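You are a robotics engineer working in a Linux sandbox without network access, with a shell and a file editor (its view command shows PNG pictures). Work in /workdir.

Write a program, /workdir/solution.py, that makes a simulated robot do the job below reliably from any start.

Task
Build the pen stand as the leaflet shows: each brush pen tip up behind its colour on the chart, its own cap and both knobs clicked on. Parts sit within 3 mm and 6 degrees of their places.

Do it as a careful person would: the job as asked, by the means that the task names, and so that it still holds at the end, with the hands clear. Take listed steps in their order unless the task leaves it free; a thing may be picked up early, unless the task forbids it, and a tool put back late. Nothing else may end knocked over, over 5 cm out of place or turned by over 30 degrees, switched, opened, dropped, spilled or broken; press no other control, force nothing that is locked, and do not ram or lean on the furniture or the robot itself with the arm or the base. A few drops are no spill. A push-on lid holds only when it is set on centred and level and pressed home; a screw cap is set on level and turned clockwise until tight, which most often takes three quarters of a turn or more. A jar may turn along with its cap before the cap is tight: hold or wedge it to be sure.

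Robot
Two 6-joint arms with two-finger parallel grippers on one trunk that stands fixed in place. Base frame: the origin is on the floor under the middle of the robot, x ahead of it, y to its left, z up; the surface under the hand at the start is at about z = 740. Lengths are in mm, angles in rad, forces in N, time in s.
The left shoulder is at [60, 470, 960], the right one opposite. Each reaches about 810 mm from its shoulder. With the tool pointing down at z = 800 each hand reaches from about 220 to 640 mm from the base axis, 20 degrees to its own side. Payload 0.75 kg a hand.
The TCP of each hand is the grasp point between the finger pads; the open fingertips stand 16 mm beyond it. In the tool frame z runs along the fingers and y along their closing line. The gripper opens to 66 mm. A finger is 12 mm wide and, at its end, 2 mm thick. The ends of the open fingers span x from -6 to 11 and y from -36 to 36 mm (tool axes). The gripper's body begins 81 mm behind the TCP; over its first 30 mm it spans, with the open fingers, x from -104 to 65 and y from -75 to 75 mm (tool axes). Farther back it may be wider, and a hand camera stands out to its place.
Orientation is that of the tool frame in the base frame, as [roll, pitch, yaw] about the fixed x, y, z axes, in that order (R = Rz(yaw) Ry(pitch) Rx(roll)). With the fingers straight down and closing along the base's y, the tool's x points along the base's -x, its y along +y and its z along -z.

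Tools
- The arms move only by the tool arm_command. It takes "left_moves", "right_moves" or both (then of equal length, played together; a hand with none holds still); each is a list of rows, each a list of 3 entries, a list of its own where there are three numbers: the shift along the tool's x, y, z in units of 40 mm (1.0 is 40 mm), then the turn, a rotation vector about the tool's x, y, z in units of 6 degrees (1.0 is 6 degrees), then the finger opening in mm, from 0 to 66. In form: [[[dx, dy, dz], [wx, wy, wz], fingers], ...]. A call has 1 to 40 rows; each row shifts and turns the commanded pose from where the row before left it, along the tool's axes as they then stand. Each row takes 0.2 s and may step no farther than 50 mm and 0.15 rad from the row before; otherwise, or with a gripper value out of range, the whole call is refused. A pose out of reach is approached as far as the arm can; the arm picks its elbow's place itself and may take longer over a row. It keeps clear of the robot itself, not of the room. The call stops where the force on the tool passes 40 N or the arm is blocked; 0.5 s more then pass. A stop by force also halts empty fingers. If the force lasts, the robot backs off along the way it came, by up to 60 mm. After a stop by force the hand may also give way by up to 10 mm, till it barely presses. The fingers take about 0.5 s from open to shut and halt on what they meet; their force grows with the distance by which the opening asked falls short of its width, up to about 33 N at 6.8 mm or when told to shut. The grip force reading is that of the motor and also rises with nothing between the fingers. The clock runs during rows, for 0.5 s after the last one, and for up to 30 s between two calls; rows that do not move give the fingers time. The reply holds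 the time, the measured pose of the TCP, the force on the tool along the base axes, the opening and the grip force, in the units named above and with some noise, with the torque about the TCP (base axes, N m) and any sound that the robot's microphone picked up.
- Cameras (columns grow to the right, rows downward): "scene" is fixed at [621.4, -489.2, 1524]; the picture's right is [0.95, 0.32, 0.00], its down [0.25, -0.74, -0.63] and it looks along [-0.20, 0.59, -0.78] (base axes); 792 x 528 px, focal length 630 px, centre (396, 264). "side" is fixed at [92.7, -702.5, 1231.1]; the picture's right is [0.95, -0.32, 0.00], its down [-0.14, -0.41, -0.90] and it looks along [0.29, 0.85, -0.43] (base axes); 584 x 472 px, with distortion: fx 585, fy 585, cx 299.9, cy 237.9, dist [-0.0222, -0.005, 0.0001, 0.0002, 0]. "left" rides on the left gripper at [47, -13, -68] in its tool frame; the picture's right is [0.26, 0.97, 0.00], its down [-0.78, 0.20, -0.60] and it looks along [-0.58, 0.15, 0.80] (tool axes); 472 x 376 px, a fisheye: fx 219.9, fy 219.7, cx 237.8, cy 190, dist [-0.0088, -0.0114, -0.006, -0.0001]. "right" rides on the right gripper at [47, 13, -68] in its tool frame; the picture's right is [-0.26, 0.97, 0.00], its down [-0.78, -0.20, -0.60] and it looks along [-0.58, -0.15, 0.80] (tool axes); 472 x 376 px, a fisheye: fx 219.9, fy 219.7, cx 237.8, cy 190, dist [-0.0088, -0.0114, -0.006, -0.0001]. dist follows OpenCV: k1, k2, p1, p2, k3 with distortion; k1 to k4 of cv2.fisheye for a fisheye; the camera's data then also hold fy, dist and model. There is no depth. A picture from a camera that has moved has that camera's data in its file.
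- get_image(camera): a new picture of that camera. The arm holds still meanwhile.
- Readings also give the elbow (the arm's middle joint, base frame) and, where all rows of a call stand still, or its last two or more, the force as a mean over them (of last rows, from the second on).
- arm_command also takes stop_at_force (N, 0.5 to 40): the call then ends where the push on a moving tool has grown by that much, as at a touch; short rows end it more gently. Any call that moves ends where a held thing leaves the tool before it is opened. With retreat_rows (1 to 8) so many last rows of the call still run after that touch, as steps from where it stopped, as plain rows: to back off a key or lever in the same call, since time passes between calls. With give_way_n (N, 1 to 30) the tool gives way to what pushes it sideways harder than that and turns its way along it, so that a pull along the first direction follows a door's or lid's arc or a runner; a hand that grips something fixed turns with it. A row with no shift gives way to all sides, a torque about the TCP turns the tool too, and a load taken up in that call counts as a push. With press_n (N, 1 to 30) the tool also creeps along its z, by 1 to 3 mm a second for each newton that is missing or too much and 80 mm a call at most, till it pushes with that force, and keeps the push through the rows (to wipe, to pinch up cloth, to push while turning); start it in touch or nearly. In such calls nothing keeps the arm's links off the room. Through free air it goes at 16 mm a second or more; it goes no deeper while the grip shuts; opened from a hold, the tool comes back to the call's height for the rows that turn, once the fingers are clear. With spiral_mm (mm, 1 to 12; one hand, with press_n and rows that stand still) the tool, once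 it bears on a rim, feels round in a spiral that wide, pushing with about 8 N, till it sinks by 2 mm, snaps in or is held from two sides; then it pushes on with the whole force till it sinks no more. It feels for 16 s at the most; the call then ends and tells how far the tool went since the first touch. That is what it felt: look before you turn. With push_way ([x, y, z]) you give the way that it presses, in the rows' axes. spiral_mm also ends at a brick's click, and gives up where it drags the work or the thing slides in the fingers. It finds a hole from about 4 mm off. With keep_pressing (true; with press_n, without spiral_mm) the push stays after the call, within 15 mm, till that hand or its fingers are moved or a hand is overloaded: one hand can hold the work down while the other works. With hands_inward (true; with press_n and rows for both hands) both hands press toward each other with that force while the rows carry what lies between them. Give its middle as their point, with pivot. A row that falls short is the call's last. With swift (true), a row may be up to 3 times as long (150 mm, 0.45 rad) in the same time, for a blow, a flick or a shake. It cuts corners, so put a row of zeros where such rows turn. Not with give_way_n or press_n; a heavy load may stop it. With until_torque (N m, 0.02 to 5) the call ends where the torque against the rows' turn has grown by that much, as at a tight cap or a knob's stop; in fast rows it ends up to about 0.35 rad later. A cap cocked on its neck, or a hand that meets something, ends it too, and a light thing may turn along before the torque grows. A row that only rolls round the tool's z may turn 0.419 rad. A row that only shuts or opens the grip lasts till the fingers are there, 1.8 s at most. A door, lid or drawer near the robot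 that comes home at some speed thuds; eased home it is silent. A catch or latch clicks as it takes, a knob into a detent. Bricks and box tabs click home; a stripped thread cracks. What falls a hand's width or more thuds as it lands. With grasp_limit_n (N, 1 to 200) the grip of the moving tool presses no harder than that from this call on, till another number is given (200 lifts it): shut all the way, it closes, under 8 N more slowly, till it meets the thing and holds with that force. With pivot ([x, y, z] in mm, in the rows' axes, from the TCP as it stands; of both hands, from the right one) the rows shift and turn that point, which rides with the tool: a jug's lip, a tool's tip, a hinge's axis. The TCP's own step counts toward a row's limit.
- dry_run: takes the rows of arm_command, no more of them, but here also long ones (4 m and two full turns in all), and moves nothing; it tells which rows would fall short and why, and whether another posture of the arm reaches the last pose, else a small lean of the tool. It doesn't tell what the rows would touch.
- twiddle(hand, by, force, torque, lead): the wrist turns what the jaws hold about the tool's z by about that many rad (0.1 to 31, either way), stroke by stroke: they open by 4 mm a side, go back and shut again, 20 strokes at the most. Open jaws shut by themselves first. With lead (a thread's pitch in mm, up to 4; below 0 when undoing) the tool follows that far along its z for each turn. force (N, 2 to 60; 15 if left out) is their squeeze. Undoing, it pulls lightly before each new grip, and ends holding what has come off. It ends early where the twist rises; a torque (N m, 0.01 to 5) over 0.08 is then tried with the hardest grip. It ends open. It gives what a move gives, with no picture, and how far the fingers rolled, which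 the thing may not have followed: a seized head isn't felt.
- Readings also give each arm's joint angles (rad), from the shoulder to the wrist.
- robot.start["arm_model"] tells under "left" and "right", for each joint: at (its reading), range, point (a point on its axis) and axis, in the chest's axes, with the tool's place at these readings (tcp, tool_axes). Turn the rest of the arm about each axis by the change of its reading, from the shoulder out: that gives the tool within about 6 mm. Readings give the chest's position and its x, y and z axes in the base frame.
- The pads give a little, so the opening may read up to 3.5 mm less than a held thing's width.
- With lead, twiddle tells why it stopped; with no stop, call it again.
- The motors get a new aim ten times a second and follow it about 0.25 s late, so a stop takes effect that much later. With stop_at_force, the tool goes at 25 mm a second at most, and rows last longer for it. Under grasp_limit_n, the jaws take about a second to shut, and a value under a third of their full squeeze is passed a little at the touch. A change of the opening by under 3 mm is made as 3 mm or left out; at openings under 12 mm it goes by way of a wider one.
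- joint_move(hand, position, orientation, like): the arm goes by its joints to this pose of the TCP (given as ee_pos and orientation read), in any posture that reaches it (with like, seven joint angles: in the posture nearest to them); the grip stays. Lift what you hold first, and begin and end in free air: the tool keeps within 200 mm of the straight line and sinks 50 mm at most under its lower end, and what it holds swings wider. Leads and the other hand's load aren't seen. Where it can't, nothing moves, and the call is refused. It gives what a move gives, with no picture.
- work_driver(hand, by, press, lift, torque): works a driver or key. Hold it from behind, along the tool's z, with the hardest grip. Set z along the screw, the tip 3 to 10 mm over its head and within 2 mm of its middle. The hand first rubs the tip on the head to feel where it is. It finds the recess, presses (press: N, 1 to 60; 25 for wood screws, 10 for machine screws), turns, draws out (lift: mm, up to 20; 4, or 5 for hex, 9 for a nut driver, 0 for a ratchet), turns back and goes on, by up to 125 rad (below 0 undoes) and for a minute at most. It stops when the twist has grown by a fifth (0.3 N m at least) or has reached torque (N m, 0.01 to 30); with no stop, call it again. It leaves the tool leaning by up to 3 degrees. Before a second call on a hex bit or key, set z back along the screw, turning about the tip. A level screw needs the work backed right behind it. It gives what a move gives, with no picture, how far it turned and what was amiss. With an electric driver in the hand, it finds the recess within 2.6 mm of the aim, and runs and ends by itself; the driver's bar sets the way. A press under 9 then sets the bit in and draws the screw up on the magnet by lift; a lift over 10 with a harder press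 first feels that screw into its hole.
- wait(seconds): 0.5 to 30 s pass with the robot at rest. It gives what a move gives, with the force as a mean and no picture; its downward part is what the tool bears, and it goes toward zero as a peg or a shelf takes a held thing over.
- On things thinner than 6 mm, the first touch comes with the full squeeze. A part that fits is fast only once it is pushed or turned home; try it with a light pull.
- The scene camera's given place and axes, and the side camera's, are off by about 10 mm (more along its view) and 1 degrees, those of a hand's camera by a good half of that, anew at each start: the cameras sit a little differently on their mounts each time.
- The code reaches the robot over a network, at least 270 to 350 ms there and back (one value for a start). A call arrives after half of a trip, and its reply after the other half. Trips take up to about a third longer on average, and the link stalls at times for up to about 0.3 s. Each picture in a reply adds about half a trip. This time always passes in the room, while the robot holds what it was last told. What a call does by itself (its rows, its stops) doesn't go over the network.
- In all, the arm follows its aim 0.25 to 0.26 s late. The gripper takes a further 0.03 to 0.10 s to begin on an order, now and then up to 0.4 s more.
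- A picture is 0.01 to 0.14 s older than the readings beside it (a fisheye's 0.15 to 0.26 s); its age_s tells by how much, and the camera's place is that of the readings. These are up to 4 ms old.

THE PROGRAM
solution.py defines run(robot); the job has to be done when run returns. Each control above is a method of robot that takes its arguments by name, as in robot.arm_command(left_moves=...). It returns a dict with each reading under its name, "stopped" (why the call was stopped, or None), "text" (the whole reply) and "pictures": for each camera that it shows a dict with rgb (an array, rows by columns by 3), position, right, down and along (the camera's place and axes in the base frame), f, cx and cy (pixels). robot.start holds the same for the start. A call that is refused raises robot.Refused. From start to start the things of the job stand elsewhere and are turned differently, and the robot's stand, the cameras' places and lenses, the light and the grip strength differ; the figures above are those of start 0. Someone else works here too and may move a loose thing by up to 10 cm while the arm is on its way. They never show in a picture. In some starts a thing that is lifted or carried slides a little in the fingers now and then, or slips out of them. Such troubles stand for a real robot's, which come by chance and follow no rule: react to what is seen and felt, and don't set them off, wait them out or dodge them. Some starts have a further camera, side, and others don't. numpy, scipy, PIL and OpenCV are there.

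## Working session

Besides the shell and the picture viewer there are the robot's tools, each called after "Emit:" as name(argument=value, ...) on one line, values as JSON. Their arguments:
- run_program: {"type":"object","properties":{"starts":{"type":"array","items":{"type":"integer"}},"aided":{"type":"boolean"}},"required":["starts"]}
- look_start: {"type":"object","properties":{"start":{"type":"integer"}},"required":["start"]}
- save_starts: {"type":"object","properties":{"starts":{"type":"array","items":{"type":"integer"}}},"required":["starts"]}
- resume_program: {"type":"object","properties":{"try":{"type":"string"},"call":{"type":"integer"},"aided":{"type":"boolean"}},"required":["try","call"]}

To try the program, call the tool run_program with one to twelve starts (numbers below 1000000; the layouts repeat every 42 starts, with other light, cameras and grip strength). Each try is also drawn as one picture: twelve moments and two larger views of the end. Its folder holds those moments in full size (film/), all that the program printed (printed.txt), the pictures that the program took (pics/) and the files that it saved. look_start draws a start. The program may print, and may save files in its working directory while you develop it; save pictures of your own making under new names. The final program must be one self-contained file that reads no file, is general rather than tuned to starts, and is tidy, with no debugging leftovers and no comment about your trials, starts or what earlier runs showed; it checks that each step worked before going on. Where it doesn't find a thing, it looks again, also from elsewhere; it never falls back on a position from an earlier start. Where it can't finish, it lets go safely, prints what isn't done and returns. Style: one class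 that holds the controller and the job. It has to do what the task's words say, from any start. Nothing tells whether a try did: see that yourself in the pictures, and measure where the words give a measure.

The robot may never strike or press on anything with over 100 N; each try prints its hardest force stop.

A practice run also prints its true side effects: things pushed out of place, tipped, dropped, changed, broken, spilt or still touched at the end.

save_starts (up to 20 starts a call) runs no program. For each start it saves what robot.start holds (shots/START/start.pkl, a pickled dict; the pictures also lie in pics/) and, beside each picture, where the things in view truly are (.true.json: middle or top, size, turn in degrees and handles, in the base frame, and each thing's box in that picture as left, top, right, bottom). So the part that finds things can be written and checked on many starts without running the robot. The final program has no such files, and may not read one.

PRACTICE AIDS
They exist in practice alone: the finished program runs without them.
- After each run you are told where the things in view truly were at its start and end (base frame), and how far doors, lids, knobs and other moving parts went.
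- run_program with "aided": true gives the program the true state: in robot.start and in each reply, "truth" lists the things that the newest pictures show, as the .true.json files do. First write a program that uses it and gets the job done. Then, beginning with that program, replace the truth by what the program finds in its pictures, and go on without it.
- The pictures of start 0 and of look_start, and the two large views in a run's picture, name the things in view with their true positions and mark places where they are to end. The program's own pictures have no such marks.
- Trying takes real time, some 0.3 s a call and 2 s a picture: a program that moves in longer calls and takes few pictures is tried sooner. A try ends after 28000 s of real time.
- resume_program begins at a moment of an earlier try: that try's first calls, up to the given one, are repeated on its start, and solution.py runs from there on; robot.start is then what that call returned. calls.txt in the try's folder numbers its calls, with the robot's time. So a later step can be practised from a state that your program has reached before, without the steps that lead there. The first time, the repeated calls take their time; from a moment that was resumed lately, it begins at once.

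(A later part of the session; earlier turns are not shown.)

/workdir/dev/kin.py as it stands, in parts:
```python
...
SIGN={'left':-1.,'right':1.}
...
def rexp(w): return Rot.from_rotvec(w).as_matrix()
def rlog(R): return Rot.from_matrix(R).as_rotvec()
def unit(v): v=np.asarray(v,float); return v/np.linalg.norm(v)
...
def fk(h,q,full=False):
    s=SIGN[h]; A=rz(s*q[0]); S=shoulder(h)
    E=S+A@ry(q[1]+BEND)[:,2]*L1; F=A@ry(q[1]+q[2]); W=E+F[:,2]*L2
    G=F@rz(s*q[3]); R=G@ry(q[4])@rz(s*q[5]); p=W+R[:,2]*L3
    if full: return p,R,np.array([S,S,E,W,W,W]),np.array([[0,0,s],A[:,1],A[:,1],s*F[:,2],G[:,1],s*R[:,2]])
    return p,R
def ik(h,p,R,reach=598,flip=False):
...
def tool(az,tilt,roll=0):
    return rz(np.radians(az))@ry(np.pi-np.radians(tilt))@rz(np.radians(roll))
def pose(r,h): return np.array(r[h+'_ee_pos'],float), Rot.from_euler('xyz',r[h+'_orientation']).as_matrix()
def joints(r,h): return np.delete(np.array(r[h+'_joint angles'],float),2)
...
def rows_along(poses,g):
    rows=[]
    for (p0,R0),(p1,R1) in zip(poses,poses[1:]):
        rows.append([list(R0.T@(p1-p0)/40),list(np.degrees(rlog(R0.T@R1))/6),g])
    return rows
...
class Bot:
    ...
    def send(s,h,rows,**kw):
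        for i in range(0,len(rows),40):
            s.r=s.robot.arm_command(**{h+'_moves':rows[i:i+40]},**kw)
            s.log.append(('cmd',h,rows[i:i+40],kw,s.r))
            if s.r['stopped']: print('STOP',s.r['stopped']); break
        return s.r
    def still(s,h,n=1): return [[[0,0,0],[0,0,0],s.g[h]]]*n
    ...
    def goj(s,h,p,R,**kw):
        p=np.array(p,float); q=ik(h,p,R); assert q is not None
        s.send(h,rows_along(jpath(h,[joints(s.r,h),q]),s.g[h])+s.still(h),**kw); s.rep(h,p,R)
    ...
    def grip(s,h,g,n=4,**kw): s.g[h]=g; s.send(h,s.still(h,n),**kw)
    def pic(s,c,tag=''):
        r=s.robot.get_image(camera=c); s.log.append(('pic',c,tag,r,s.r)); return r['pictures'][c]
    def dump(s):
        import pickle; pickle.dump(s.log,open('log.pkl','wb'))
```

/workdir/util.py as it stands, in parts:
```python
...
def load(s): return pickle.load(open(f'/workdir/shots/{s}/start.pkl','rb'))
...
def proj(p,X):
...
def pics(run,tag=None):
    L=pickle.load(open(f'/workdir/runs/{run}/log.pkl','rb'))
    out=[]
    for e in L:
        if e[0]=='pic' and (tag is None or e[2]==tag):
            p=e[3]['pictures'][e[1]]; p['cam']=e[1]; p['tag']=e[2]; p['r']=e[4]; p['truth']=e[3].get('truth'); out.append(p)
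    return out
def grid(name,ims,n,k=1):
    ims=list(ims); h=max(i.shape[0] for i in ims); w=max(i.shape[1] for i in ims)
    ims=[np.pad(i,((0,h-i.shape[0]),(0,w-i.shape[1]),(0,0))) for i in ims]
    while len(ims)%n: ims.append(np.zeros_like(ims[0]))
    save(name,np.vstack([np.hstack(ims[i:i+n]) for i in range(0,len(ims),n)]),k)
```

View /workdir/v/a.png

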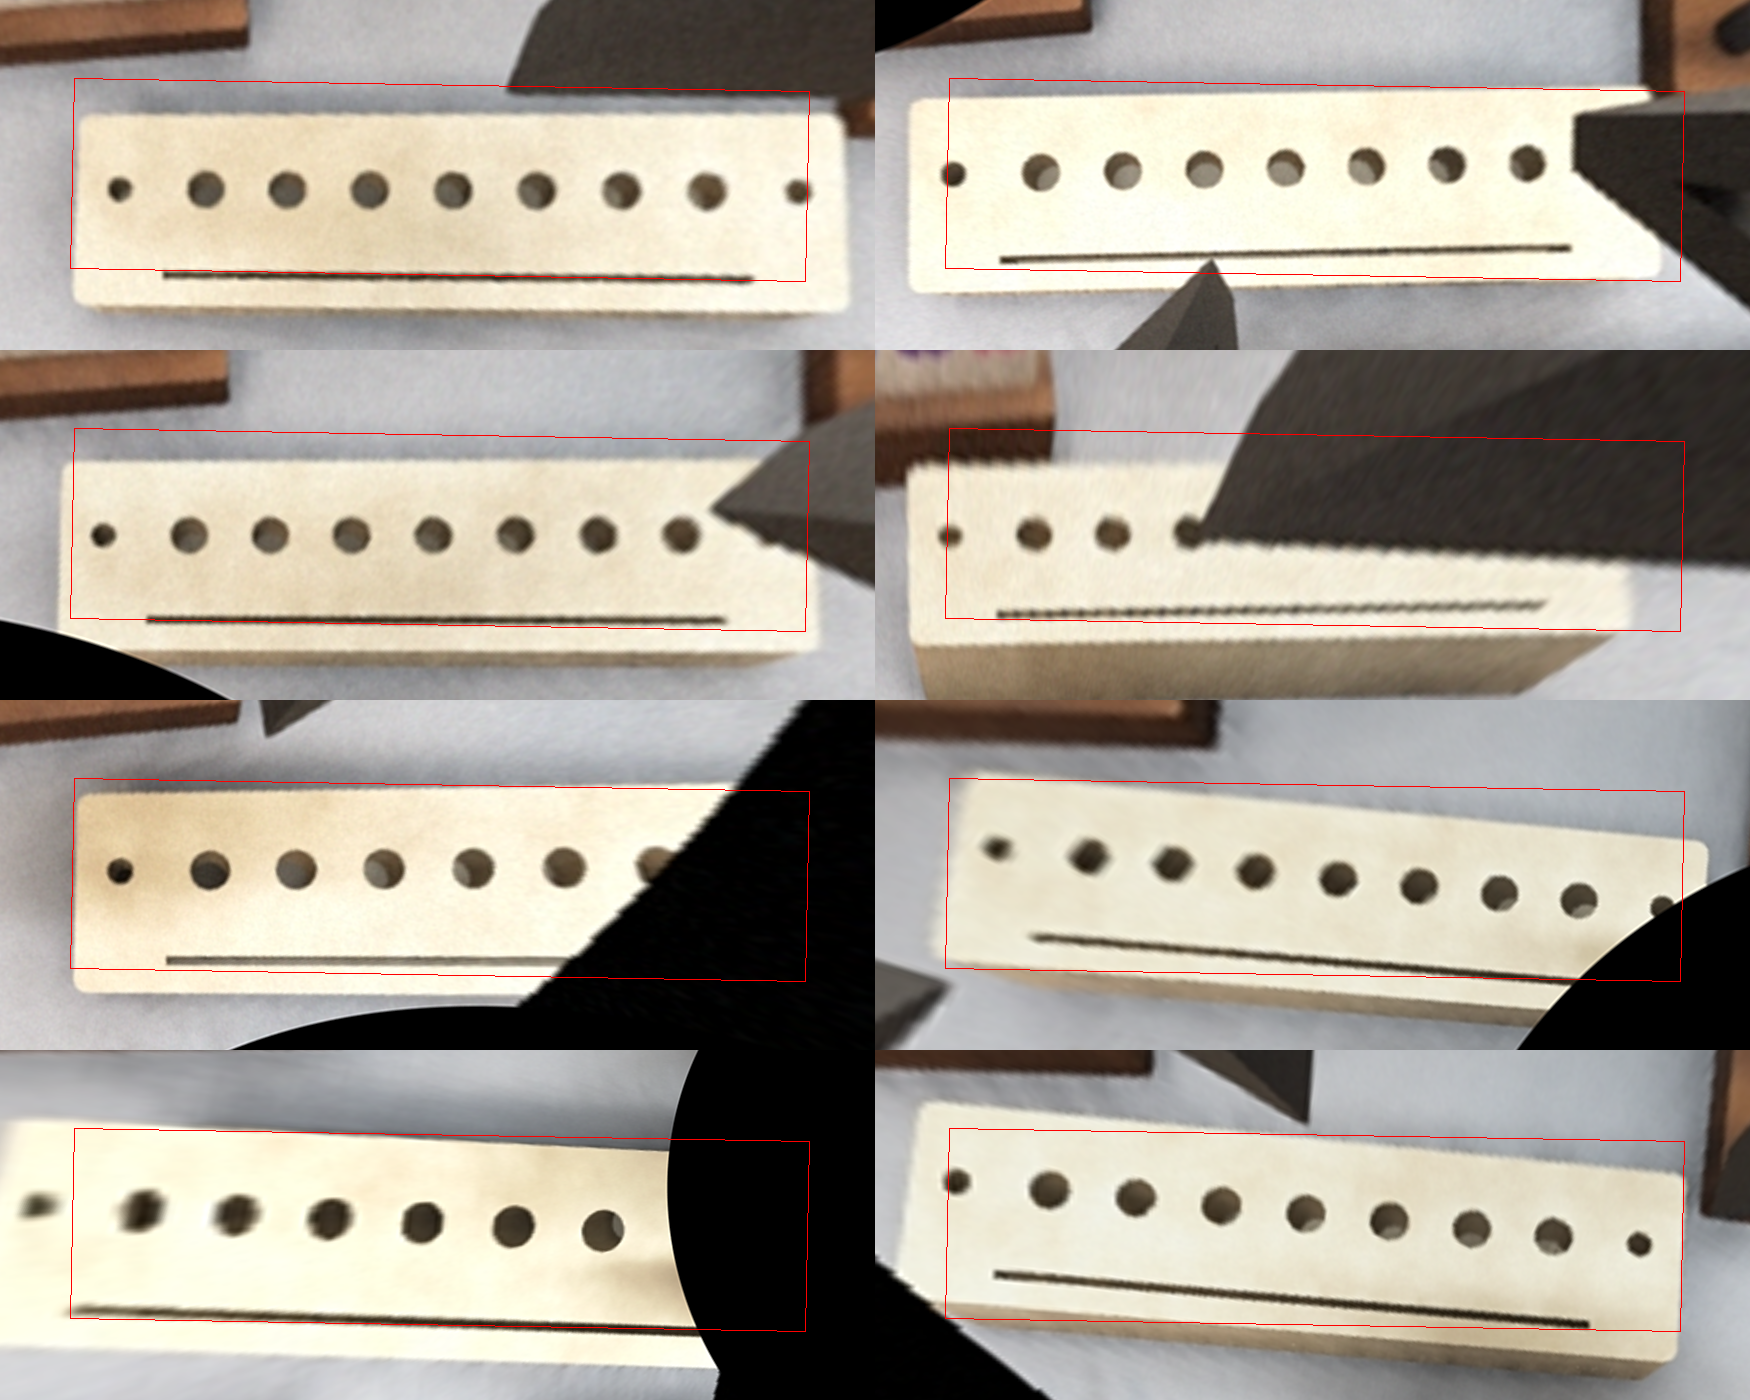

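```bash
cd /workdir/dev; cat > off.py <<'E'
# offline fitting tools
import sys; sys.path[:0]=['/workdir','/workdir/dev']
from util import *; from kin import *
from scipy.optimize import least_squares
def camR(p):
    U,_,V=np.linalg.svd(np.array([p['right'],p['down'],p['along']]).T); return U@V
def pj(p,R,t,X):
    q=dict(p); q.update(position=t,right=R[:,0],down=R[:,1],along=R[:,2]); return proj(q,X)
def seg(a,b,n):
    a,b=np.array(a,float),np.array(b,float); s=(np.arange(n)[:,None]+.5)/n
    return a+(b-a)*s,np.tile(unit(b-a),(n,1))
def circ(c,r,n,sg=1):
    a=(np.arange(n)+.5)*2*np.pi/n
    return np.array(c)+r*np.c_[np.cos(a),np.sin(a),0*a],sg*np.c_[-np.sin(a),np.cos(a),0*a]
def plate(L,W,y0,pitch,end,r1,r2,slot=None,z=0):
    # material lies to the left of the tangent, seen from above
    E=[seg((-L/2+4,-W/2,z),(L/2-4,-W/2,z),40),seg((L/2,-W/2+4,z),(L/2,W/2-4,z),12),seg((L/2-4,W/2,z),(-L/2+4,W/2,z),40),seg((-L/2,W/2-4,z),(-L/2,-W/2+4,z),12)]
    E+=[circ((pitch*i,y0,z),r1,20,-1) for i in range(-3,4)]+[circ((end*i,y0,z),r2,16,-1) for i in(-1,1)]
    if slot is not None:
        ys,l,w=slot
        E+=[seg((l/2-2,ys-w/2,z),(-l/2+2,ys-w/2,z),30),seg((-l/2+2,ys+w/2,z),(l/2-2,ys+w/2,z),30),seg((l/2,ys+.5,z),(l/2,ys-.5,z),2),seg((-l/2,ys-.5,z),(-l/2,ys+.5,z),2)]
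    return np.vstack([e[0] for e in E]),np.vstack([e[1] for e in E])
def fmask(p):
    if 'mask' not in p:
        g=p['rgb'].max(2); h,w=g.shape
        m=(cv2.blur(g,(3,3))<75).astype(np.uint8); m=cv2.morphologyEx(m,cv2.MORPH_OPEN,np.ones((3,3)))
        n,l,st,_=cv2.connectedComponentsWithStats(m); m=np.isin(l,[i for i in range(1,n) if st[i,4]>2500]).astype(np.uint8)
        p['mask']=cv2.dilate(m,np.ones((7,7)))
    return p['mask']
def measure(p,uv,nrm,rng,polar=True,thr=6):
    s=np.arange(-rng-1.5,rng+1.51,.5); Q=(uv[:,None]+nrm[:,None]*s[None,:,None]).astype(np.float32)
    if 'f32' not in p: p['f32']=cv2.GaussianBlur(p['rgb'].astype(np.float32),(0,0),.6)
    I=cv2.remap(p['f32'],Q[...,0],Q[...,1],cv2.INTER_CUBIC)
    D=I[:,2:]-I[:,:-2]; g=(D@[.5,.4,.1]) if polar else np.linalg.norm(D,axis=2)/1.7; s=s[1:-1]
    k=np.argmax((g*np.exp(-.5*(s/rng)**2))[:,1:-1],1)+1; i=np.arange(len(k))
    a,b,c=g[i,k-1],g[i,k],g[i,k+1]; d=np.clip(.5*(a-c)/np.minimum(a-2*b+c,-1e-6),-1,1)
    h,w=p['rgb'].shape[:2]
    ok=(b>thr)&(b>=a)&(b>=c)&(uv[:,0]>3)&(uv[:,0]<w-4)&(uv[:,1]>3)&(uv[:,1]<h-4)
    return s[k]+.5*d,ok
def onimg(p,m,uv):
    h,w=m.shape; return m[np.clip(uv[:,1],0,h-1).astype(int),np.clip(uv[:,0],0,w-1).astype(int)]
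def assoc(p,R,t,X,T,rng):
    uv=pj(p,R,t,X); tt=pj(p,R,t,X+.1*T)-uv; tt/=np.linalg.norm(tt,axis=1)[:,None]; n=np.c_[tt[:,1],-tt[:,0]]
    d,ok=measure(p,uv,n,rng); ok&=onimg(p,fmask(p),uv)==0
    return uv+n*d[:,None],n,ok
def coarse(p,X,T,R,t,c,span=30):
    g=cv2.GaussianBlur(p['rgb'].astype(np.float32)@np.float32([.5,.4,.1]),(0,0),1.8)
    gx,gy=cv2.Sobel(g,-1,1,0)/8,cv2.Sobel(g,-1,0,1)/8; m=np.hypot(gx,gy)+4; k=(fmask(p)==0)/m; gx*=k; gy*=k
    best=[]; X=X[::2];T=T[::2]
    uv=pj(p,R,t,X); tt=pj(p,R,t,X+.1*T)-uv; tt/=np.linalg.norm(tt,axis=1)[:,None]; n=np.c_[tt[:,1],-tt[:,0]]
    D=np.array([[a,b,0] for a in np.arange(-span,span+1,2.) for b in np.arange(-span,span+1,2.)])
    for yaw in np.radians(np.arange(-7,7.1,1.4)):
        for dz in(-12,-6,0,6,12):
            Y=(X-c)@rz(yaw).T+c+[0,0,dz]; u=pj(p,R,t,Y[None]+D[:,None]).astype(np.float32)
            sc=(cv2.remap(np.float32(gx),u[...,0],u[...,1],1)*n[:,0]+cv2.remap(np.float32(gy),u[...,0],u[...,1],1)*n[:,1]).sum(1)
            best.append((sc.max(),yaw,D[sc.argmax()]+[0,0,dz]))
    _,yaw,d=max(best,key=lambda b:b[0])
    return rz(-yaw)@R,rz(-yaw)@(t-c-d)+c
def pnp(p,X,T,R,t,rngs=(7,5,4,3,2,2)):
    for rng in rngs:
        u,n,ok=assoc(p,R,t,X,T,rng)
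        f=lambda x:np.r_[((pj(p,rexp(x[:3])@R,t+x[3:6],X[ok])-u[ok])*n[ok]).sum(1)+x[6],x[:3]*10,x[3:6]*.05]
        s=least_squares(f,np.zeros(7),loss='cauchy',f_scale=rng*.2,x_scale=[.01]*3+[1]*4)
        R,t=rexp(s.x[:3])@R,t+s.x[3:6]
    return R,t,s.x[6],np.median(np.abs(s.fun[:-6]))*1.48,ok.sum()
E
cat > fit1.py <<'E'
from off import *
shape=np.array([8,32,130,7.4,4.8,-26,225,3.4])
def model(s):
    X,T=plate(294,76,*s[:5],s[5:8]); A=rz(np.radians(-91)); return X@A.T+[468,84,764],T@A.T
X,T=model(shape); out=[]
for run in('005_start0','005_start42'):
    for p in pics(run,'foot'):
        R,t=coarse(p,X,T,camR(p),p['position'],np.array([468,84,764.]))
        R,t,b,rms,n=pnp(p,X,T,R,t); p.update(R=R,t=t,b=b,rms=rms,n=n,run=run); out.append(p)
print(np.round([p['rms'] for p in out],2),[p['n'] for p in out])
good=[p for p in out if p['rms']<.4 and p['n']>200]
for it in range(4):
    A=[assoc(p,p['R'],p['t'],X,T,2) for p in good]
    H=np.zeros((8,8)); g=np.zeros(8)
    for p,(u,n,ok) in zip(good,A):
        f=lambda x:((pj(p,rexp(x[:3])@p['R'],p['t']+x[3:6],model(shape+x[7:])[0][ok])-u[ok])*n[ok]).sum(1)+x[6]+p['b']
        r=f(np.zeros(15)); J=np.array([(f(np.eye(15)[i]*1e-4)-r)/1e-4 for i in range(15)]).T; w=1/(1+(r/.4)**2)
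        M=J.T@(J*w[:,None]); v=J.T@(r*w); K=M[7:,:7]@np.linalg.inv(M[:7,:7]); H+=M[7:,7:]-K@M[:7,7:]; g+=v[7:]-K@v[:7]
    shape-=np.linalg.solve(H,g); X,T=model(shape); print(shape.round(2))
    for p in good: p['R'],p['t'],p['b'],p['rms'],p['n']=pnp(p,X,T,p['R'],p['t'],(2,))
print(np.round([p['rms'] for p in good],2),np.round([p['b'] for p in good],2))
pickle.dump([{k:v for k,v in p.items() if k not in('f32','mask')} for p in good],open('/workdir/dev/foot.pkl','wb'))
E
time python3 fit1.py
```

```text
[0.13 0.12 0.12 0.11 0.18 0.15 0.14 0.12 0.11 0.19 0.11 0.14 0.14 0.2
 0.2  0.22 0.11 0.22 0.14 0.12 0.11 0.2  0.11 0.12 0.11 0.14 0.13 0.19
 0.13 0.16 0.16 0.16 0.13 0.14 0.23 0.11 0.13 0.15 0.13 0.12 0.16 0.14
 0.13 0.14 0.18 0.18 0.15 0.16 0.21 0.19 0.2  0.17 0.18 0.22 0.18 0.24
 0.2  0.25 0.22 0.22 0.18 0.27 0.16 0.16 0.09 0.23 0.17 0.2  0.22 0.23
 0.26 0.26 0.2  0.2  0.22 0.25 0.15 0.21 0.18 0.23 0.19 0.2  0.23 0.25
 0.28 0.23 0.25 0.26] [np.int64(306), np.int64(235), np.int64(289), np.int64(267), np.int64(184), np.int64(268), np.int64(256), np.int64(186), np.int64(307), np.int64(256), np.int64(275), np.int64(281), np.int64(253), np.int64(263), np.int64(247), np.int64(179), np.int64(220), np.int64(268), np.int64(286), np.int64(130), np.int64(214), np.int64(262), np.int64(188), np.int64(245), np.int64(220), np.int64(272), np.int64(279), np.int64(294), np.int64(314), np.int64(186), np.int64(250), np.int64(295), np.int64(218), np.int64(229), np.int64(296), np.int64(315), np.int64(299), np.int64(286), np.int64(288), np.int64(307), np.int64(254), np.int64(255), np.int64(319), np.int64(312), np.int64(261), np.int64(204), np.int64(227), np.int64(229), np.int64(175), np.int64(247), np.int64(239), np.int64(166), np.int64(263), np.int64(229), np.int64(246), np.int64(252), np.int64(230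), np.int64(259), np.int64(205), np.int64(123), np.int64(193), np.int64(239), np.int64(243), np.int64(113), np.int64(170), np.int64(261), np.int64(170), np.int64(223), np.int64(226), np.int64(273), np.int64(261), np.int64(282), np.int64(293), np.int64(186), np.int64(249), np.int64(279), np.int64(273), np.int64(212), np.int64(178), np.int64(249), np.int64(247), np.int64(259), np.int64(277), np.int64(271), np.int64(270), np.int64(282), np.int64(273), np.int64(261)]
[  8.04  32.03 130.1    7.5    4.95 -25.99 225.02   3.61]
[  8.05  32.03 130.11   7.52   4.99 -25.99 225.05   3.65]
[  8.05  32.03 130.11   7.53   4.99 -25.99 225.04   3.65]
[  8.05  32.03 130.11   7.53   4.99 -25.99 225.04   3.66]
[0.17 0.17 0.12 0.16 0.2  0.17 0.15 0.21 0.16 0.18 0.17 0.2  0.21 0.18
 0.2  0.16 0.1  0.21 0.16 0.14 0.17 0.17 0.21 0.15 0.2  0.2  0.17 0.18
 0.22 0.14 0.17 0.21 0.17 0.13 0.21 0.18 0.13 0.16 0.12 0.17 0.11 0.16
 0.17 0.13 0.18 0.14 0.12 0.21 0.12 0.23 0.21 0.26 0.11 0.15 0.21 0.2
 0.22 0.27 0.24 0.16 0.22 0.25 0.2  0.19 0.21 0.19 0.2  0.2  0.24 0.27
 0.22 0.19 0.21] [-0.25 -0.18 -0.19 -0.21 -0.27 -0.27 -0.2  -0.25 -0.24 -0.22 -0.2  -0.31
 -0.29 -0.23 -0.38 -0.31 -0.15 -0.28 -0.19 -0.2  -0.21 -0.22 -0.19 -0.16
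 -0.21 -0.22 -0.2  -0.19 -0.3  -0.18 -0.24 -0.19 -0.2  -0.18 -0.2  -0.18
 -0.15 -0.18 -0.42 -0.36 -0.37 -0.33 -0.39 -0.44 -0.34 -0.42 -0.43 -0.39
 -0.46 -0.4  -0.39 -0.4  -0.42 -0.42 -0.35 -0.36 -0.3  -0.33 -0.34 -0.39
 -0.23 -0.32 -0.27 -0.34 -0.33 -0.36 -0.36 -0.33 -0.36 -0.36 -0.34 -0.38
 -0.36]
real	1m9.856s
user	0m50.823s
sys	0m23.940s
```

```bash
cd /workdir/dev; export OMP_NUM_THREADS=1; cat > fit2.py <<'E'
from off import *
np.set_printoptions(precision=2,suppress=True,linewidth=170)
G=pickle.load(open('foot.pkl','rb'))
def grav(h,q):
    p,R,O,A=fk(h,q,True); S,E,W=O[0],O[2],O[3]
    ms=[(0.8,(S+E)/2,1),(0.7,(E+W)/2,2),(0.45,W+R[:,2]*50,4),(0.55,p-R[:,2]*100-R[:,0]*10,5)]
    return np.array([sum(m*np.cross(c-O[j],[0,0,-9.81e-3])@A[j] for m,c,k in ms if k>=j) for j in range(6)])
for run in('005_start0','005_start42'):
  for h in SIGN:
    P=[p for p in G if p['run']==run and p['cam']==h]; s=SIGN[h]
    Rm=np.array([[-.2555*s,.9668,0],[-.7763,-.2051*s,-.596],[-.5762,-.1523*s,.803]]).T; U,_,V=np.linalg.svd(Rm); Rm=U@V
    def res(x,mode):
        o=[]
        for p in P:
            q=joints(p['r'],h); tau=grav(h,q)
            dq=x[:6]+(x[15:21]*tau if mode>0 else 0)+(x[21:27]*np.tanh(tau/.05) if mode>1 else 0)
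            t0,R0=pose(p['r'],h); t1,R1=fk(h,q); t2,R2=fk(h,q+dq); t=t0+t2-t1; R=R2@R1.T@R0
            t=rz(x[14])@(t+R@(CAM[h]+x[9:12])-[468,84,0])+[468,84,0]+[x[12],x[13],0]; R=rz(x[14])@R@rexp(x[6:9])@Rm
            o.append(np.r_[p['t']-t,np.degrees(rlog(p['R']@R.T))])
        return np.array(o)
    print(run,h,len(P)); print(' raw mean',res(np.zeros(27),0).mean(0),'sd',res(np.zeros(27),0).std(0))
    for mode in range(3):
        w=np.r_[[1/.05]*6,[1/.02]*3,[1/6]*3,3,3,200,[1/.03]*6,[1/.03]*6]
        sol=least_squares(lambda x:np.r_[(res(x,mode)*[1,1,1,3,3,3]).ravel(),x*w],np.zeros(27)); x=sol.x
        print(' ',mode,'sd',res(x,mode).std(0),'off',np.degrees(x[:6]),'mount',np.degrees(x[6:9]),x[9:12],'flex',np.degrees(x[15:21]),'play',np.degrees(x[21:]))
E
python3 fit2.py
```

```text
005_start0 left 18
 raw mean [ 0.9  -6.39 -8.33  1.1  -2.21 -0.82] sd [2.29 2.05 2.35 1.   0.99 0.79]
  0 sd [1.35 0.42 0.65 0.15 0.35 0.06] off [ 1.16 -0.    0.17 -3.07 -0.75  1.6 ] mount [-0.35 -0.61 -0.27] [-1.56 -0.6   8.77] flex [0. 0. 0. 0. 0. 0.] play [0. 0. 0. 0. 0. 0.]
  1 sd [1.36 0.43 0.55 0.17 0.35 0.06] off [ 1.16  0.34 -0.2  -3.07 -0.75  1.58] mount [-0.35 -0.61 -0.27] [-1.61 -0.59  8.55] flex [ 0.   -0.04  0.1  -0.08 -0.25  0.11] play [0. 0. 0. 0. 0. 0.]
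  2 sd [1.34 0.43 0.53 0.17 0.36 0.06] off [ 1.15  0.28 -0.27 -3.06 -0.73  1.58] mount [-0.35 -0.61 -0.26] [-1.62 -0.6   8.48] flex [ 0.   -0.04  0.14 -0.04 -0.01  0.01] play [-0.    0.1  -0.1  -0.01 -0.09  0.11]
005_start0 right 20
 raw mean [ 1.18  5.69 -6.23 -1.94 -2.9   3.06] sd [5.11 5.92 2.71 0.4  0.55 0.51]
  0 sd [0.48 0.46 0.91 0.1  0.18 0.08] off [ 0.81  0.33  0.05 -2.32 -0.97 -2.39] mount [ 0.27 -0.17 -0.27] [-4.33 -5.04  5.9 ] flex [0. 0. 0. 0. 0. 0.] play [0. 0. 0. 0. 0. 0.]
  1 sd [0.45 0.39 0.89 0.08 0.17 0.08] off [ 0.81  0.02  1.04 -2.3  -0.9  -2.39] mount [ 0.26 -0.11 -0.26] [-4.21 -5.04  5.6 ] flex [ 0.    0.04 -0.27 -0.4  -0.27 -0.23] play [0. 0. 0. 0. 0. 0.]
  2 sd [0.45 0.38 0.89 0.09 0.16 0.08] off [ 0.82  0.    0.76 -2.3  -0.89 -2.39] mount [ 0.26 -0.11 -0.26] [-4.21 -5.03  5.6 ] flex [ 0.    0.05 -0.27 -0.41 -0.15 -0.01] play [-0.    0.    0.27  0.   -0.05 -0.12]
005_start42 left 16
 raw mean [-0.49 -8.21 -2.74  0.6  -2.24  0.03] sd [4.49 2.77 2.5  1.14 1.28 0.93]
  0 sd [0.72 0.46 0.48 0.14 0.24 0.06] off [ 1.25 -0.23  0.33 -3.2  -0.82  2.4 ] mount [-0.07 -1.02 -0.36] [-5.68  0.66  4.43] flex [0. 0. 0. 0. 0. 0.] play [0. 0. 0. 0. 0. 0.]
  1 sd [0.72 0.48 0.38 0.14 0.24 0.06] off [ 1.25  0.01  0.38 -3.19 -0.8   2.38] mount [-0.07 -1.02 -0.36] [-5.69  0.66  4.46] flex [-0.   -0.03 -0.02  0.11 -0.03 -0.06] play [0. 0. 0. 0. 0. 0.]
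  2 sd [0.73 0.48 0.39 0.13 0.23 0.06] off [ 1.25 -0.01  0.37 -3.19 -0.82  2.38] mount [-0.08 -1.02 -0.36] [-5.68  0.69  4.49] flex [ 0.   -0.03 -0.05  0.1  -0.17 -0.01] play [ 0.   -0.    0.13 -0.01  0.05 -0.09]
005_start42 right 19
 raw mean [-0.23  2.93 -3.62 -1.87 -2.88  3.06] sd [4.76 6.18 2.74 0.35 0.61 0.65]
  0 sd [1.55 6.64 1.06 0.14 0.29 0.11] off [ 0.77 -0.34  0.71 -2.31 -0.97 -2.01] mount [-0.22  0.27 -0.28] [-0.34 -2.25  4.2 ] flex [0. 0. 0. 0. 0. 0.] play [0. 0. 0. 0. 0. 0.]
  1 sd [1.53 6.58 1.06 0.17 0.32 0.1 ] off [ 0.78 -0.06 -0.23 -2.36 -1.2  -1.97] mount [-0.21  0.2  -0.27] [-0.54 -2.3   4.18] flex [-0.   -0.03  0.24 -0.13  1.08 -1.32] play [0. 0. 0. 0. 0. 0.]
  2 sd [1.52 6.53 1.1  0.2  0.31 0.15] off [ 0.78 -0.04 -0.44 -2.37 -1.12 -2.01] mount [-0.25  0.24 -0.27] [-0.4  -2.23  4.2 ] flex [ 0.   -0.03  0.33 -0.13  1.84 -0.06] play [ 0.   -0.02 -0.16 -0.02 -0.34 -0.54]
```

```bash
cd /workdir/dev; export OMP_NUM_THREADS=1; cat > fit3.py <<'E'
from off import *
np.set_printoptions(precision=2,suppress=True,linewidth=170)
L=pickle.load(open('/workdir/runs/005_start0/log.pkl','rb'))
st=load(0)
for h in ['right']:
    p,R=pose(st,h); qp=joints(st,h); n=0
    for e in L:
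        if e[0]=='cmd' and e[1]==h:
            for d,w,g in e[2]:
                p=p+R@np.array(d)*40; R=R@rexp(np.radians(w)*6)
            q=ik(h,p,R,605); qm=joints(e[4],h); n+=1
            if n<32: print(np.array(pose(e[4],h)[0]-p),np.degrees(qm-q) if q is not None else None,np.degrees(qm-qp).round(0),len(e[2]))
            qp=qm
E
python3 fit3.py
```

```text
[1.97 2.13 0.11] [ 0.04  0.45 -0.42  0.52 -0.08 -0.43] [-42. -45.  51.   1.  -8. -42.] 13
[-2.37  0.49  1.55] [ 0.14 -0.12 -0.06 -0.13  0.43  0.01] [ 19.  72. -64.  42.  -7.  70.] 14
[ -0.93   0.07 -11.8 ] [ 0.07  1.44 -0.56  0.1   0.37  0.02] [ 20. -12.   8. -42. -15. -63.] 16
[ 0.76  0.03 -3.73] [-0.05  0.69 -0.53  0.78  0.23 -0.84] [ 10. -23.  49. -77. -29. 130.] 14
[-2.03 -2.6   0.98] [-0.03 -0.53  0.49  0.29  0.37 -0.59] [  -7.   10.  -24.   74.   -4. -158.] 15
[-1.2  -2.49  2.51] [ 0.04 -0.62  0.6  -0.13  0.   -0.07] [ 10.   8. -15. -15.  23.  89.] 11
[-0.6   0.35 -9.58] [ 0.02  1.28 -0.45 -0.05  0.19  0.09] [ -19.   -0.   15.   62.  -23. -166.] 17
[  1.86   0.32 -10.1 ] [-0.09  1.42 -0.69  0.13  0.11 -0.4 ] [  1.  -7.   2.  -6.   4. 206.] 28
[-0.97 -1.05  1.7 ] [-0.09 -0.37  0.33  0.41  0.05  0.22] [   3.    9.  -23.  -38.   28. -112.] 22
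[-1.32 -0.12  1.38] [ 0.15 -0.11 -0.09 -0.36  0.2   0.3 ] [-11.  21. -21.  48.   5. -96.] 12
[ 0.34 -0.94 -7.52] [ 0.    0.89 -0.26 -0.23  0.42  0.33] [ 23. -34.  49. -90. -35. 127.] 16
[ 0.5  -0.77  0.44] [-0.09 -0.32  0.67  0.1  -0.41 -0.33] [  9.  33. -57.  -1.  51.  73.] 13
[ -1.92   1.57 -12.65] [ 0.33  1.77 -0.79 -0.19  0.3   0.12] [  -3.  -10.   19.    4.   -9. -171.] 25
[-0.83  1.25 -6.09] [ 0.02  1.09 -0.72 -0.15  0.68  0.17] [-36. -22.  39.  87. -25.  -2.] 17
[-1.49  0.3   1.56] [ 0.07 -0.24  0.3   0.01 -0.13 -0.07] [ 25.  23. -46. -58.  28. 130.] 15
[-0.89  1.85 -0.13] [ 0.21  0.34 -0.61 -0.1   0.22 -0.23] [ 11.   6. -14. -12.  10.  21.] 4
[ -0.52   0.99 -12.94] [ 0.15  1.86 -0.72 -0.21  0.25  0.22] [  5.  -6.  17. -17.   0. -18.] 6
[ -0.05   0.21 -11.  ] [ 0.07  1.45 -0.47 -0.71  0.14  0.69] [-23. -21.  38.  35. -51. -44.] 8
[-0.06 -2.24  1.4 ] [-0.1  -0.48  0.68 -0.42 -0.15  0.3 ] [ 20.   5.  -2. -51.   6. -81.] 21
[-1.88 -1.08  1.26] [ 0.04 -0.33  0.47 -0.15  0.14 -0.09] [-19.  10. -28.  52.  17.  45.] 17
[-0.68  0.67  0.5 ] [ 0.11  0.28 -0.52 -0.19  0.41  0.21] [  -1.   11.  -24.   13.   13. -156.] 22
[ -0.53   1.1  -12.43] [ 0.    1.53 -0.61  0.19  0.11 -0.38] [-1. -5.  3. -3. 10. 44.] 8
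[ -0.17   0.13 -11.7 ] [ 0.03  1.52 -0.7  -0.09  0.38  0.15] [ -1. -15.  48.   4. -55. 135.] 21
[-0.25  0.74 -7.41] [ 0.08  0.96 -0.04  0.17 -0.55  0.05] [ -0.  -9.   5.  -2.  28. -37.] 8
[ 0.11 -0.3  -8.98] [-0.1   1.22 -0.28  0.19 -0.15 -0.32] [ 10.  -0.   6. -25. -10.  14.] 4
[-0.27 -1.59  2.25] [-0.01 -0.38  0.26 -0.2   0.2   0.  ] [-11.  10. -20.  24.  26. -86.] 11
[ 1.22 -1.04 -7.54] [-0.15  1.16 -0.39  0.01  0.05 -0.13] [ 16.  -5.  15. -29.  -9. 154.] 19
[ 0.06 -1.44  1.04] [-0.15  0.01 -0.38  0.79  0.68 -0.79] [-18.   3.  -8. -16. -12.  -1.] 7
[-1.33 -0.09  1.16] [-0.01 -0.2   0.18  0.37  0.26 -0.29] [ -10.    9.  -17.   48.   12. -127.] 14
[1.89 0.52 2.53] [-0.24 -0.03 -0.43  0.48  0.04 -0.24] [  4.   1.  -0. -22.   5. 100.] 13
[ -1.02   1.23 -10.61] [ 0.04  1.5  -0.76  0.54  0.5  -0.12] [ -3.  -7.  16.  12. -25. -47.] 7
```

```bash
cd /workdir; cat > solution.py <<'E'
import sys; sys.path.insert(0,'/workdir/dev')
from kin import *
def run(robot):
    b=Bot(robot); b.verbose=False
    for h in SIGN:
        b.goj(h,[430,-SIGN[h]*170,900],tool(0,0))
        for g in(66,50,35,20,8,0):
            b.grip(h,g,3); b.pic(h,'own')
        b.grip(h,66,3)
    # servo test
    h='right'; b.goj(h,[470,-60,900],tool(35,25))
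    p,R=pose(robot.start,h)
    for e in b.log:
        if e[0]=='cmd' and e[1]==h:
            for d,w,g in e[2]: p=p+R@np.array(d)*40; R=R@rexp(np.radians(w)*6)
    qc=ik(h,p,R); out=[]
    for dq in [.25]*6+[0]*2+[-.25]*14+[0]*2+[.1]*24:
        qn=qc+np.radians(dq)*np.array([.5,1,-1,1,1,1])
        b.send(h,rows_along([fk(h,qc),fk(h,qn)],66)+b.still(h)); qc=qn
        out.append((qc,ik(h,*pose(b.r,h),605),joints(b.r,h),b.r[h+'_ft_force']))
    b.log.append(('servo',out))
    b.goj('right',[400,-190,940],tool(60,45))
    b.grip('left',30,3)
    for az,t,r in((-60,10,30),(-60,10,-15),(-60,10,-60),(-60,10,-105),(-60,10,-150),(-60,10,75),(-60,10,120)):
        b.goj('left',[420,30,900],tool(az,t,r)); b.pic('right','hand')
    b.dump()
E
```

```text
(no output)
```

Emit:
run_program(starts=[0])

```text
start 0: the program ran to its end; ended at 125 s after 93 calls; force stops 0; side effects: none; picture: runs/006_start0/film.png
truly, at the start (base frame, mm): pen stand foot middle [468.0, 84.0, 752.0], turned -91.0 degrees; pillar middle [360.0, -270.0, 776.0], turned 94.0 degrees; pillar middle [529.0, -232.0, 776.0], turned -72.0 degrees; pen deck middle [371.0, -77.0, 756.0], turned -88.0 degrees; colour chart middle [559.0, 287.0, 765.0], turned -86.0 degrees; red brush pen middle [318.0, 236.0, 759.0], turned -78.0 degrees; orange brush pen middle [296.0, 342.0, 759.0], turned -78.0 degrees; yellow brush pen middle [332.0, 165.0, 759.0], turned -78.0 degrees; green brush pen middle [303.0, 307.0, 759.0], turned -78.0 degrees; blue brush pen middle [289.0, 377.0, 759.0], turned -78.0 degrees; purple brush pen middle [325.0, 200.0, 759.0], turned -78.0 degrees; pink brush pen middle [311.0, 271.0, 759.0], turned -78.0 degrees; pillar knob middle [530.0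, -108.0, 765.0], turned -93.0 degrees; pillar knob middle [526.0, -168.0, 765.0], turned -93.0 degrees; red brush pen cap middle [272.0, -7.0, 768.0], turned -97.0 degrees; orange brush pen cap middle [272.0, -121.0, 758.0], turned 157.0 degrees
truly, at the end (base frame, mm): pen stand foot middle [468.0, 84.0, 752.0], turned -91.0 degrees; pillar middle [360.0, -270.0, 776.0], turned 94.0 degrees; pillar middle [529.0, -232.0, 776.0], turned -72.0 degrees; pen deck middle [371.0, -77.0, 756.0], turned -88.0 degrees; colour chart middle [559.0, 287.0, 765.0], turned -86.0 degrees; red brush pen middle [318.0, 236.0, 759.0], turned -78.0 degrees; orange brush pen middle [296.0, 342.0, 759.0], turned -78.0 degrees; yellow brush pen middle [332.0, 165.0, 759.0], turned -78.0 degrees; green brush pen middle [303.0, 307.0, 759.0], turned -78.0 degrees; blue brush pen middle [289.0, 377.0, 759.0], turned -78.0 degrees; purple brush pen middle [325.0, 200.0, 759.0], turned -78.0 degrees; pink brush pen middle [311.0, 271.0, 759.0], turned -78.0 degrees; pillar knob middle [530.0, -108.0, 765.0], turned -93.0 degrees; pillar knob middle [526.0, -168.0, 765.0], turned -93.0 degrees; red brush pen cap middle [272.0, -7.0, 768.0], turned -97.0 degrees; orange brush pen cap middle [272.0, -121.0, 758.0], turned 157.0 degrees
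```

```bash
cd /workdir/dev; export OMP_NUM_THREADS=1; python3 -c "
from off import *
np.set_printoptions(precision=2,suppress=True,linewidth=170)
L=pickle.load(open('/workdir/runs/006_start0/log.pkl','rb'))
out=[e for e in L if e[0]=='servo'][0][1]; q0=out[0][0]
for qc,qi,qm,f in out[::1]: print(np.degrees(qc-q0)[1].round(2),np.degrees(qi-q0),f)
grid('a',[p['rgb'] for p in pics('006_start0','hand')]+[pics('006_start0','own')[3]['rgb']],4)
print([p['r'][p['cam']+'_gripper_width'] for p in pics('006_start0','own')])
"
```

```text
0.0 [-0.03 -0.43  0.89 -0.15 -0.55  0.  ] [-4.1, -4.9, -0.2]
0.25 [ 0.01 -0.2   0.47  0.27  0.09  0.25] [-4.4, -4.8, -0.1]
0.5 [ 0.18 -0.17  0.44  0.19  0.1   0.56] [-4.1, -4.9, 0.8]
0.75 [0.15 0.17 0.07 0.97 0.38 0.38] [-4.1, -4.9, -0.4]
1.0 [ 0.36  0.35 -0.15  0.92  0.53  1.23] [-2.4, -3.3, 0.7]
1.25 [ 0.59  0.88 -0.74  0.88  1.2   1.48] [-3.7, -4.8, 0.0]
1.25 [ 0.56  0.9  -0.79  1.05  1.19  1.33] [-3.7, -5.3, -0.6]
1.25 [ 0.56  0.93 -0.87  1.05  1.24  1.33] [-4.0, -4.3, -0.8]
1.0 [ 0.58  0.97 -0.97  1.11  1.53  1.1 ] [-2.7, -3.5, -0.3]
0.75 [ 0.46  0.93 -0.9   1.18  1.13  0.94] [-0.3, 1.7, -1.1]
0.5 [ 0.17  0.99 -0.63  1.19  0.45  0.26] [2.9, 2.8, -0.9]
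0.25 [ 0.21  0.96 -0.2   0.04  0.18  0.84] [4.7, 4.8, -0.4]
0.0 [ 0.02  0.92 -0.09  0.31  0.05 -0.08] [4.6, 4.7, -1.5]
-0.25 [-0.04  0.87  0.08  0.   -0.25 -0.18] [5.6, 5.9, -1.0]
-0.5 [-0.2   0.63  0.26 -0.08 -0.42 -0.38] [5.1, 6.1, -1.7]
-0.75 [-0.24  0.48  0.42 -0.39 -0.55 -0.77] [4.1, 4.8, -1.7]
-1.0 [-0.46  0.23  0.57 -0.44 -0.62 -1.  ] [5.3, 5.6, -0.6]
-1.25 [-0.48 -0.04  0.98 -0.84 -1.12 -1.45] [4.9, 5.8, -0.5]
-1.5 [-0.66 -0.22  1.03 -0.9  -1.27 -1.57] [6.1, 3.9, -1.1]
-1.75 [-0.73 -0.44  1.24 -1.52 -1.47 -1.67] [5.2, 5.5, -0.9]
-2.0 [-0.81 -0.69  1.76 -1.84 -2.04 -1.63] [5.2, 6.0, -1.4]
-2.25 [-1.05 -1.01  2.02 -1.79 -2.21 -2.54] [5.6, 5.8, -1.5]
-2.25 [-1.05 -1.07  2.08 -1.78 -2.21 -2.55] [4.6, 5.2, -0.7]
-2.25 [-1.06 -1.09  2.09 -1.78 -2.2  -2.57] [5.0, 4.5, -0.3]
-2.15 [-1.07 -1.12  2.1  -1.77 -2.19 -2.58] [1.9, 3.2, -1.0]
-2.05 [-1.05 -1.2   2.16 -1.78 -2.16 -2.56] [2.5, 2.5, -1.3]
-1.95 [-1.08 -1.22  2.12 -1.77 -1.62 -2.36] [-2.7, -1.2, -1.8]
-1.85 [-1.03 -1.21  2.03 -1.53 -1.73 -2.13] [0.8, -0.5, -0.5]
-1.75 [-1.02 -1.23  2.03 -1.54 -1.89 -2.06] [1.6, 1.4, -1.4]
-1.65 [-0.98 -1.25  2.03 -1.54 -1.8  -2.03] [-0.6, -0.7, -1.1]
-1.55 [-0.83 -1.27  2.03 -1.59 -1.64 -1.24] [-1.4, -1.3, -0.6]
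-1.45 [-0.85 -1.24  1.89 -1.25 -1.46 -1.45] [-3.0, -1.9, -0.8]
-1.35 [-0.82 -1.28  1.96 -1.31 -1.61 -1.39] [-1.9, -2.4, -0.8]
-1.25 [-0.68 -1.26  1.78 -1.33 -1.43 -1.3 ] [-2.5, -4.2, -1.0]
-1.15 [-0.66 -1.25  1.47 -0.89 -1.08 -1.37] [-3.9, -3.7, -1.1]
-1.05 [-0.64 -1.28  1.51 -0.94 -1.21 -1.32] [-2.9, -2.3, -0.6]
-0.95 [-0.62 -1.25  1.46 -0.53 -1.14 -1.33] [-2.8, -3.7, 0.7]
-0.85 [-0.62 -1.22  1.42 -0.53 -1.12 -1.33] [-1.4, -2.0, -0.9]
-0.75 [-0.39 -1.21  1.32 -0.8  -0.79 -0.48] [-3.2, -4.9, -0.7]
-0.65 [-0.39 -1.2   1.28 -0.82 -0.81 -0.47] [-3.1, -4.0, 0.7]
-0.55 [-0.36 -0.99  1.19 -0.38 -0.72 -0.48] [-3.5, -3.7, 0.5]
-0.45 [-0.4  -0.97  1.11 -0.23 -0.58 -0.63] [-3.9, -4.6, -0.3]
-0.35 [-0.36 -0.85  1.07 -0.24 -0.6  -0.57] [-3.7, -4.1, -0.5]
-0.25 [-0.35 -0.77  1.    0.11 -0.55 -0.55] [-3.6, -3.7, 1.3]
-0.15 [-0.31 -0.57  0.74  0.19 -0.27 -0.46] [-4.2, -4.8, -0.4]
-0.05 [-0.25 -0.43  0.65  0.15 -0.31 -0.37] [-4.6, -4.9, -0.5]
0.05 [-0.21 -0.36  0.69  0.39 -0.29 -0.34] [-4.4, -5.5, -0.5]
0.15 [-0.12 -0.2   0.51  0.27 -0.12 -0.13] [-3.7, -4.6, -0.8]
[65.9, 50.0, 35.0, 19.9, 8.0, 0.0, 65.9, 50.0, 35.0, 19.9, 8.0, 0.0]
```

View /workdir/v/a.png

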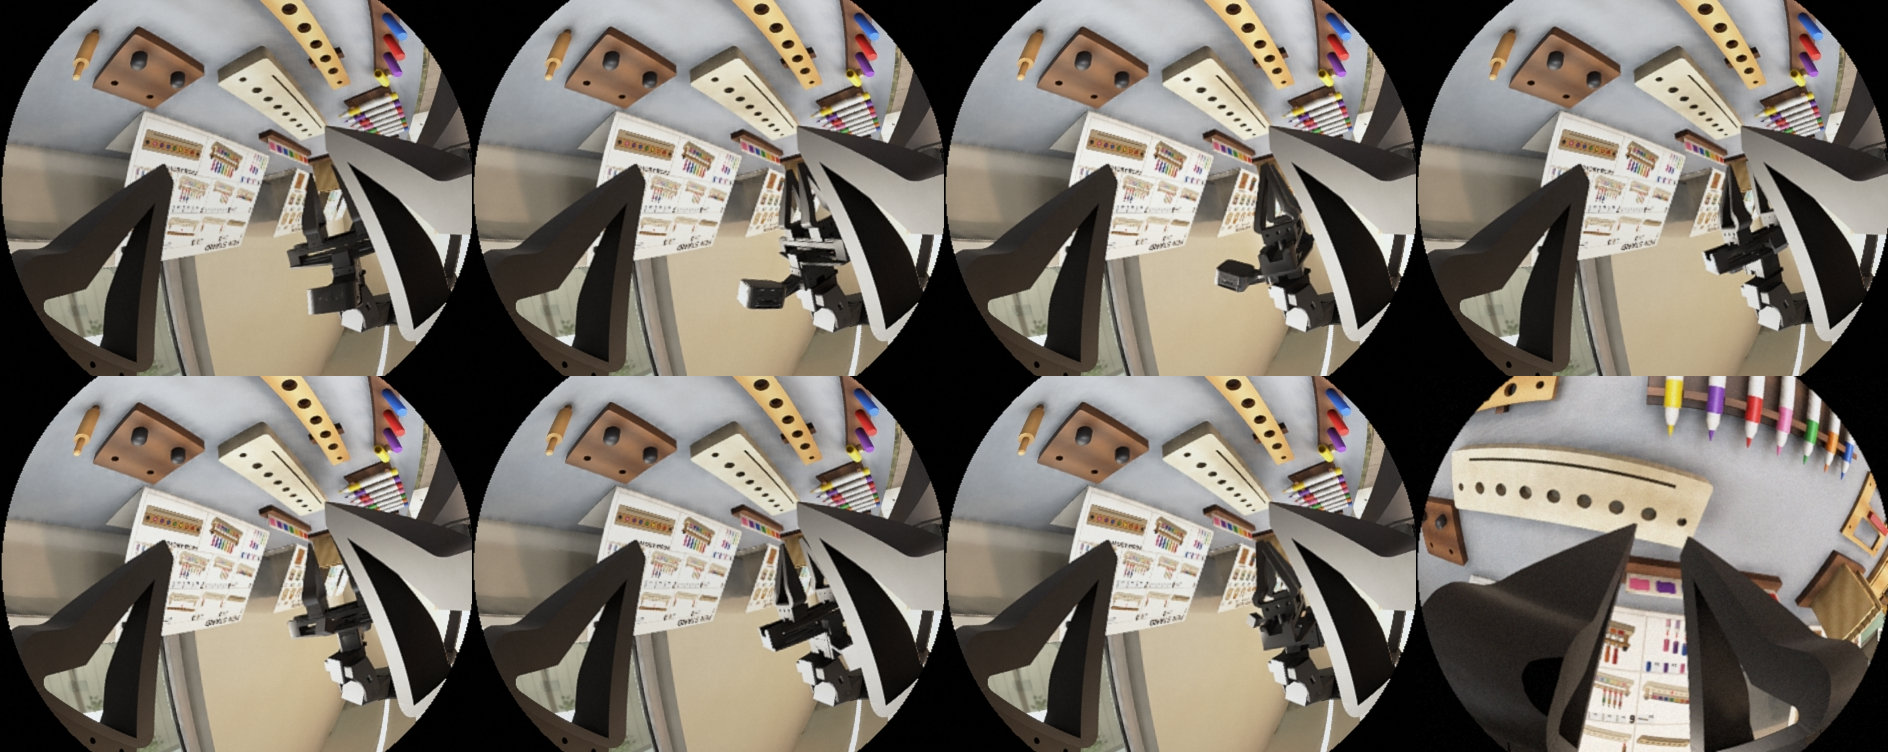

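```bash
cd /workdir/dev; export OMP_NUM_THREADS=1; cat >> off.py <<'E'
CAL0={'left':([1.16,0,.17,-3.07,-.75,1.6],[-.35,-.61,-.27],[-1.56,-.6,8.77]),'right':([.81,.33,.05,-2.32,-.97,-2.39],[.27,-.17,-.27],[-4.33,-5.04,5.9])}
def mount(h):
    s=SIGN[h]; U,_,V=np.linalg.svd(np.array([[-.2555*s,.9668,0],[-.7763,-.2051*s,-.596],[-.5762,-.1523*s,.803]]).T); return U@V
def true_tool(r,h,cal=CAL0):
    q=joints(r,h); t0,R0=pose(r,h); t1,R1=fk(h,q); t2,R2=fk(h,q+np.radians(cal[h][0])); return t0+t2-t1,R2@R1.T@R0
def true_mount(h,cal=CAL0): return CAM[h]+cal[h][2],rexp(np.radians(cal[h][1]))@mount(h)
def true_cam(r,h,cal=CAL0):
    t,R=true_tool(r,h,cal); m,M=true_mount(h,cal); return t+R@m,R@M
def plane(p,R,t,O,U,V,us,vs,k,step=10,gain=1):
    u=np.arange(*us,1/k); v=np.arange(*vs,1/k); X=np.array(O)+u[None,:,None]*np.array(U)+v[:,None,None]*np.array(V)
    uv=pj(p,R,t,X).astype(np.float32); im=cv2.remap(p['rgb'],uv[...,0],uv[...,1],cv2.INTER_CUBIC)
    im=np.uint8(255*(im/255.)**(1/gain))
    for a in range(int(np.ceil(us[0]/step))*step,us[1],step):
        for b in range(int(np.ceil(vs[0]/step))*step,vs[1],step):
            cv2.circle(im,(int((a-us[0])*k),int((b-vs[0])*k)),2 if a==0 or b==0 else 1,(255,0,0) if a%(5*step)==0 or b%(5*step)==0 else (0,255,255),-1)
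    return im
E
python3 -c "
from off import *
ims=[]
for p in pics('006_start0','hand'):
    t,R=true_cam(p['r'],'right'); o,O=true_tool(p['r'],'left'); e=O.T@(t-o); print(e.round())
    if abs(e[0])>abs(e[1]): ims.append(plane(p,R,t,o,O[:,1],O[:,2],(-120,100),(-210,30),2.1,gain=1.7))
    else: ims.append(plane(p,R,t,o,O[:,0],O[:,2],(-120,100),(-210,30),2.1,gain=1.7))
grid('a',ims,4)
"
```

```text
[-282.  -57.  -18.]
[-157. -237.  -17.]
[  56. -277.  -18.]
[ 234. -161.  -22.]
[280.  54. -24.]
[-239.  156.  -21.]
[-56. 280. -22.]
```

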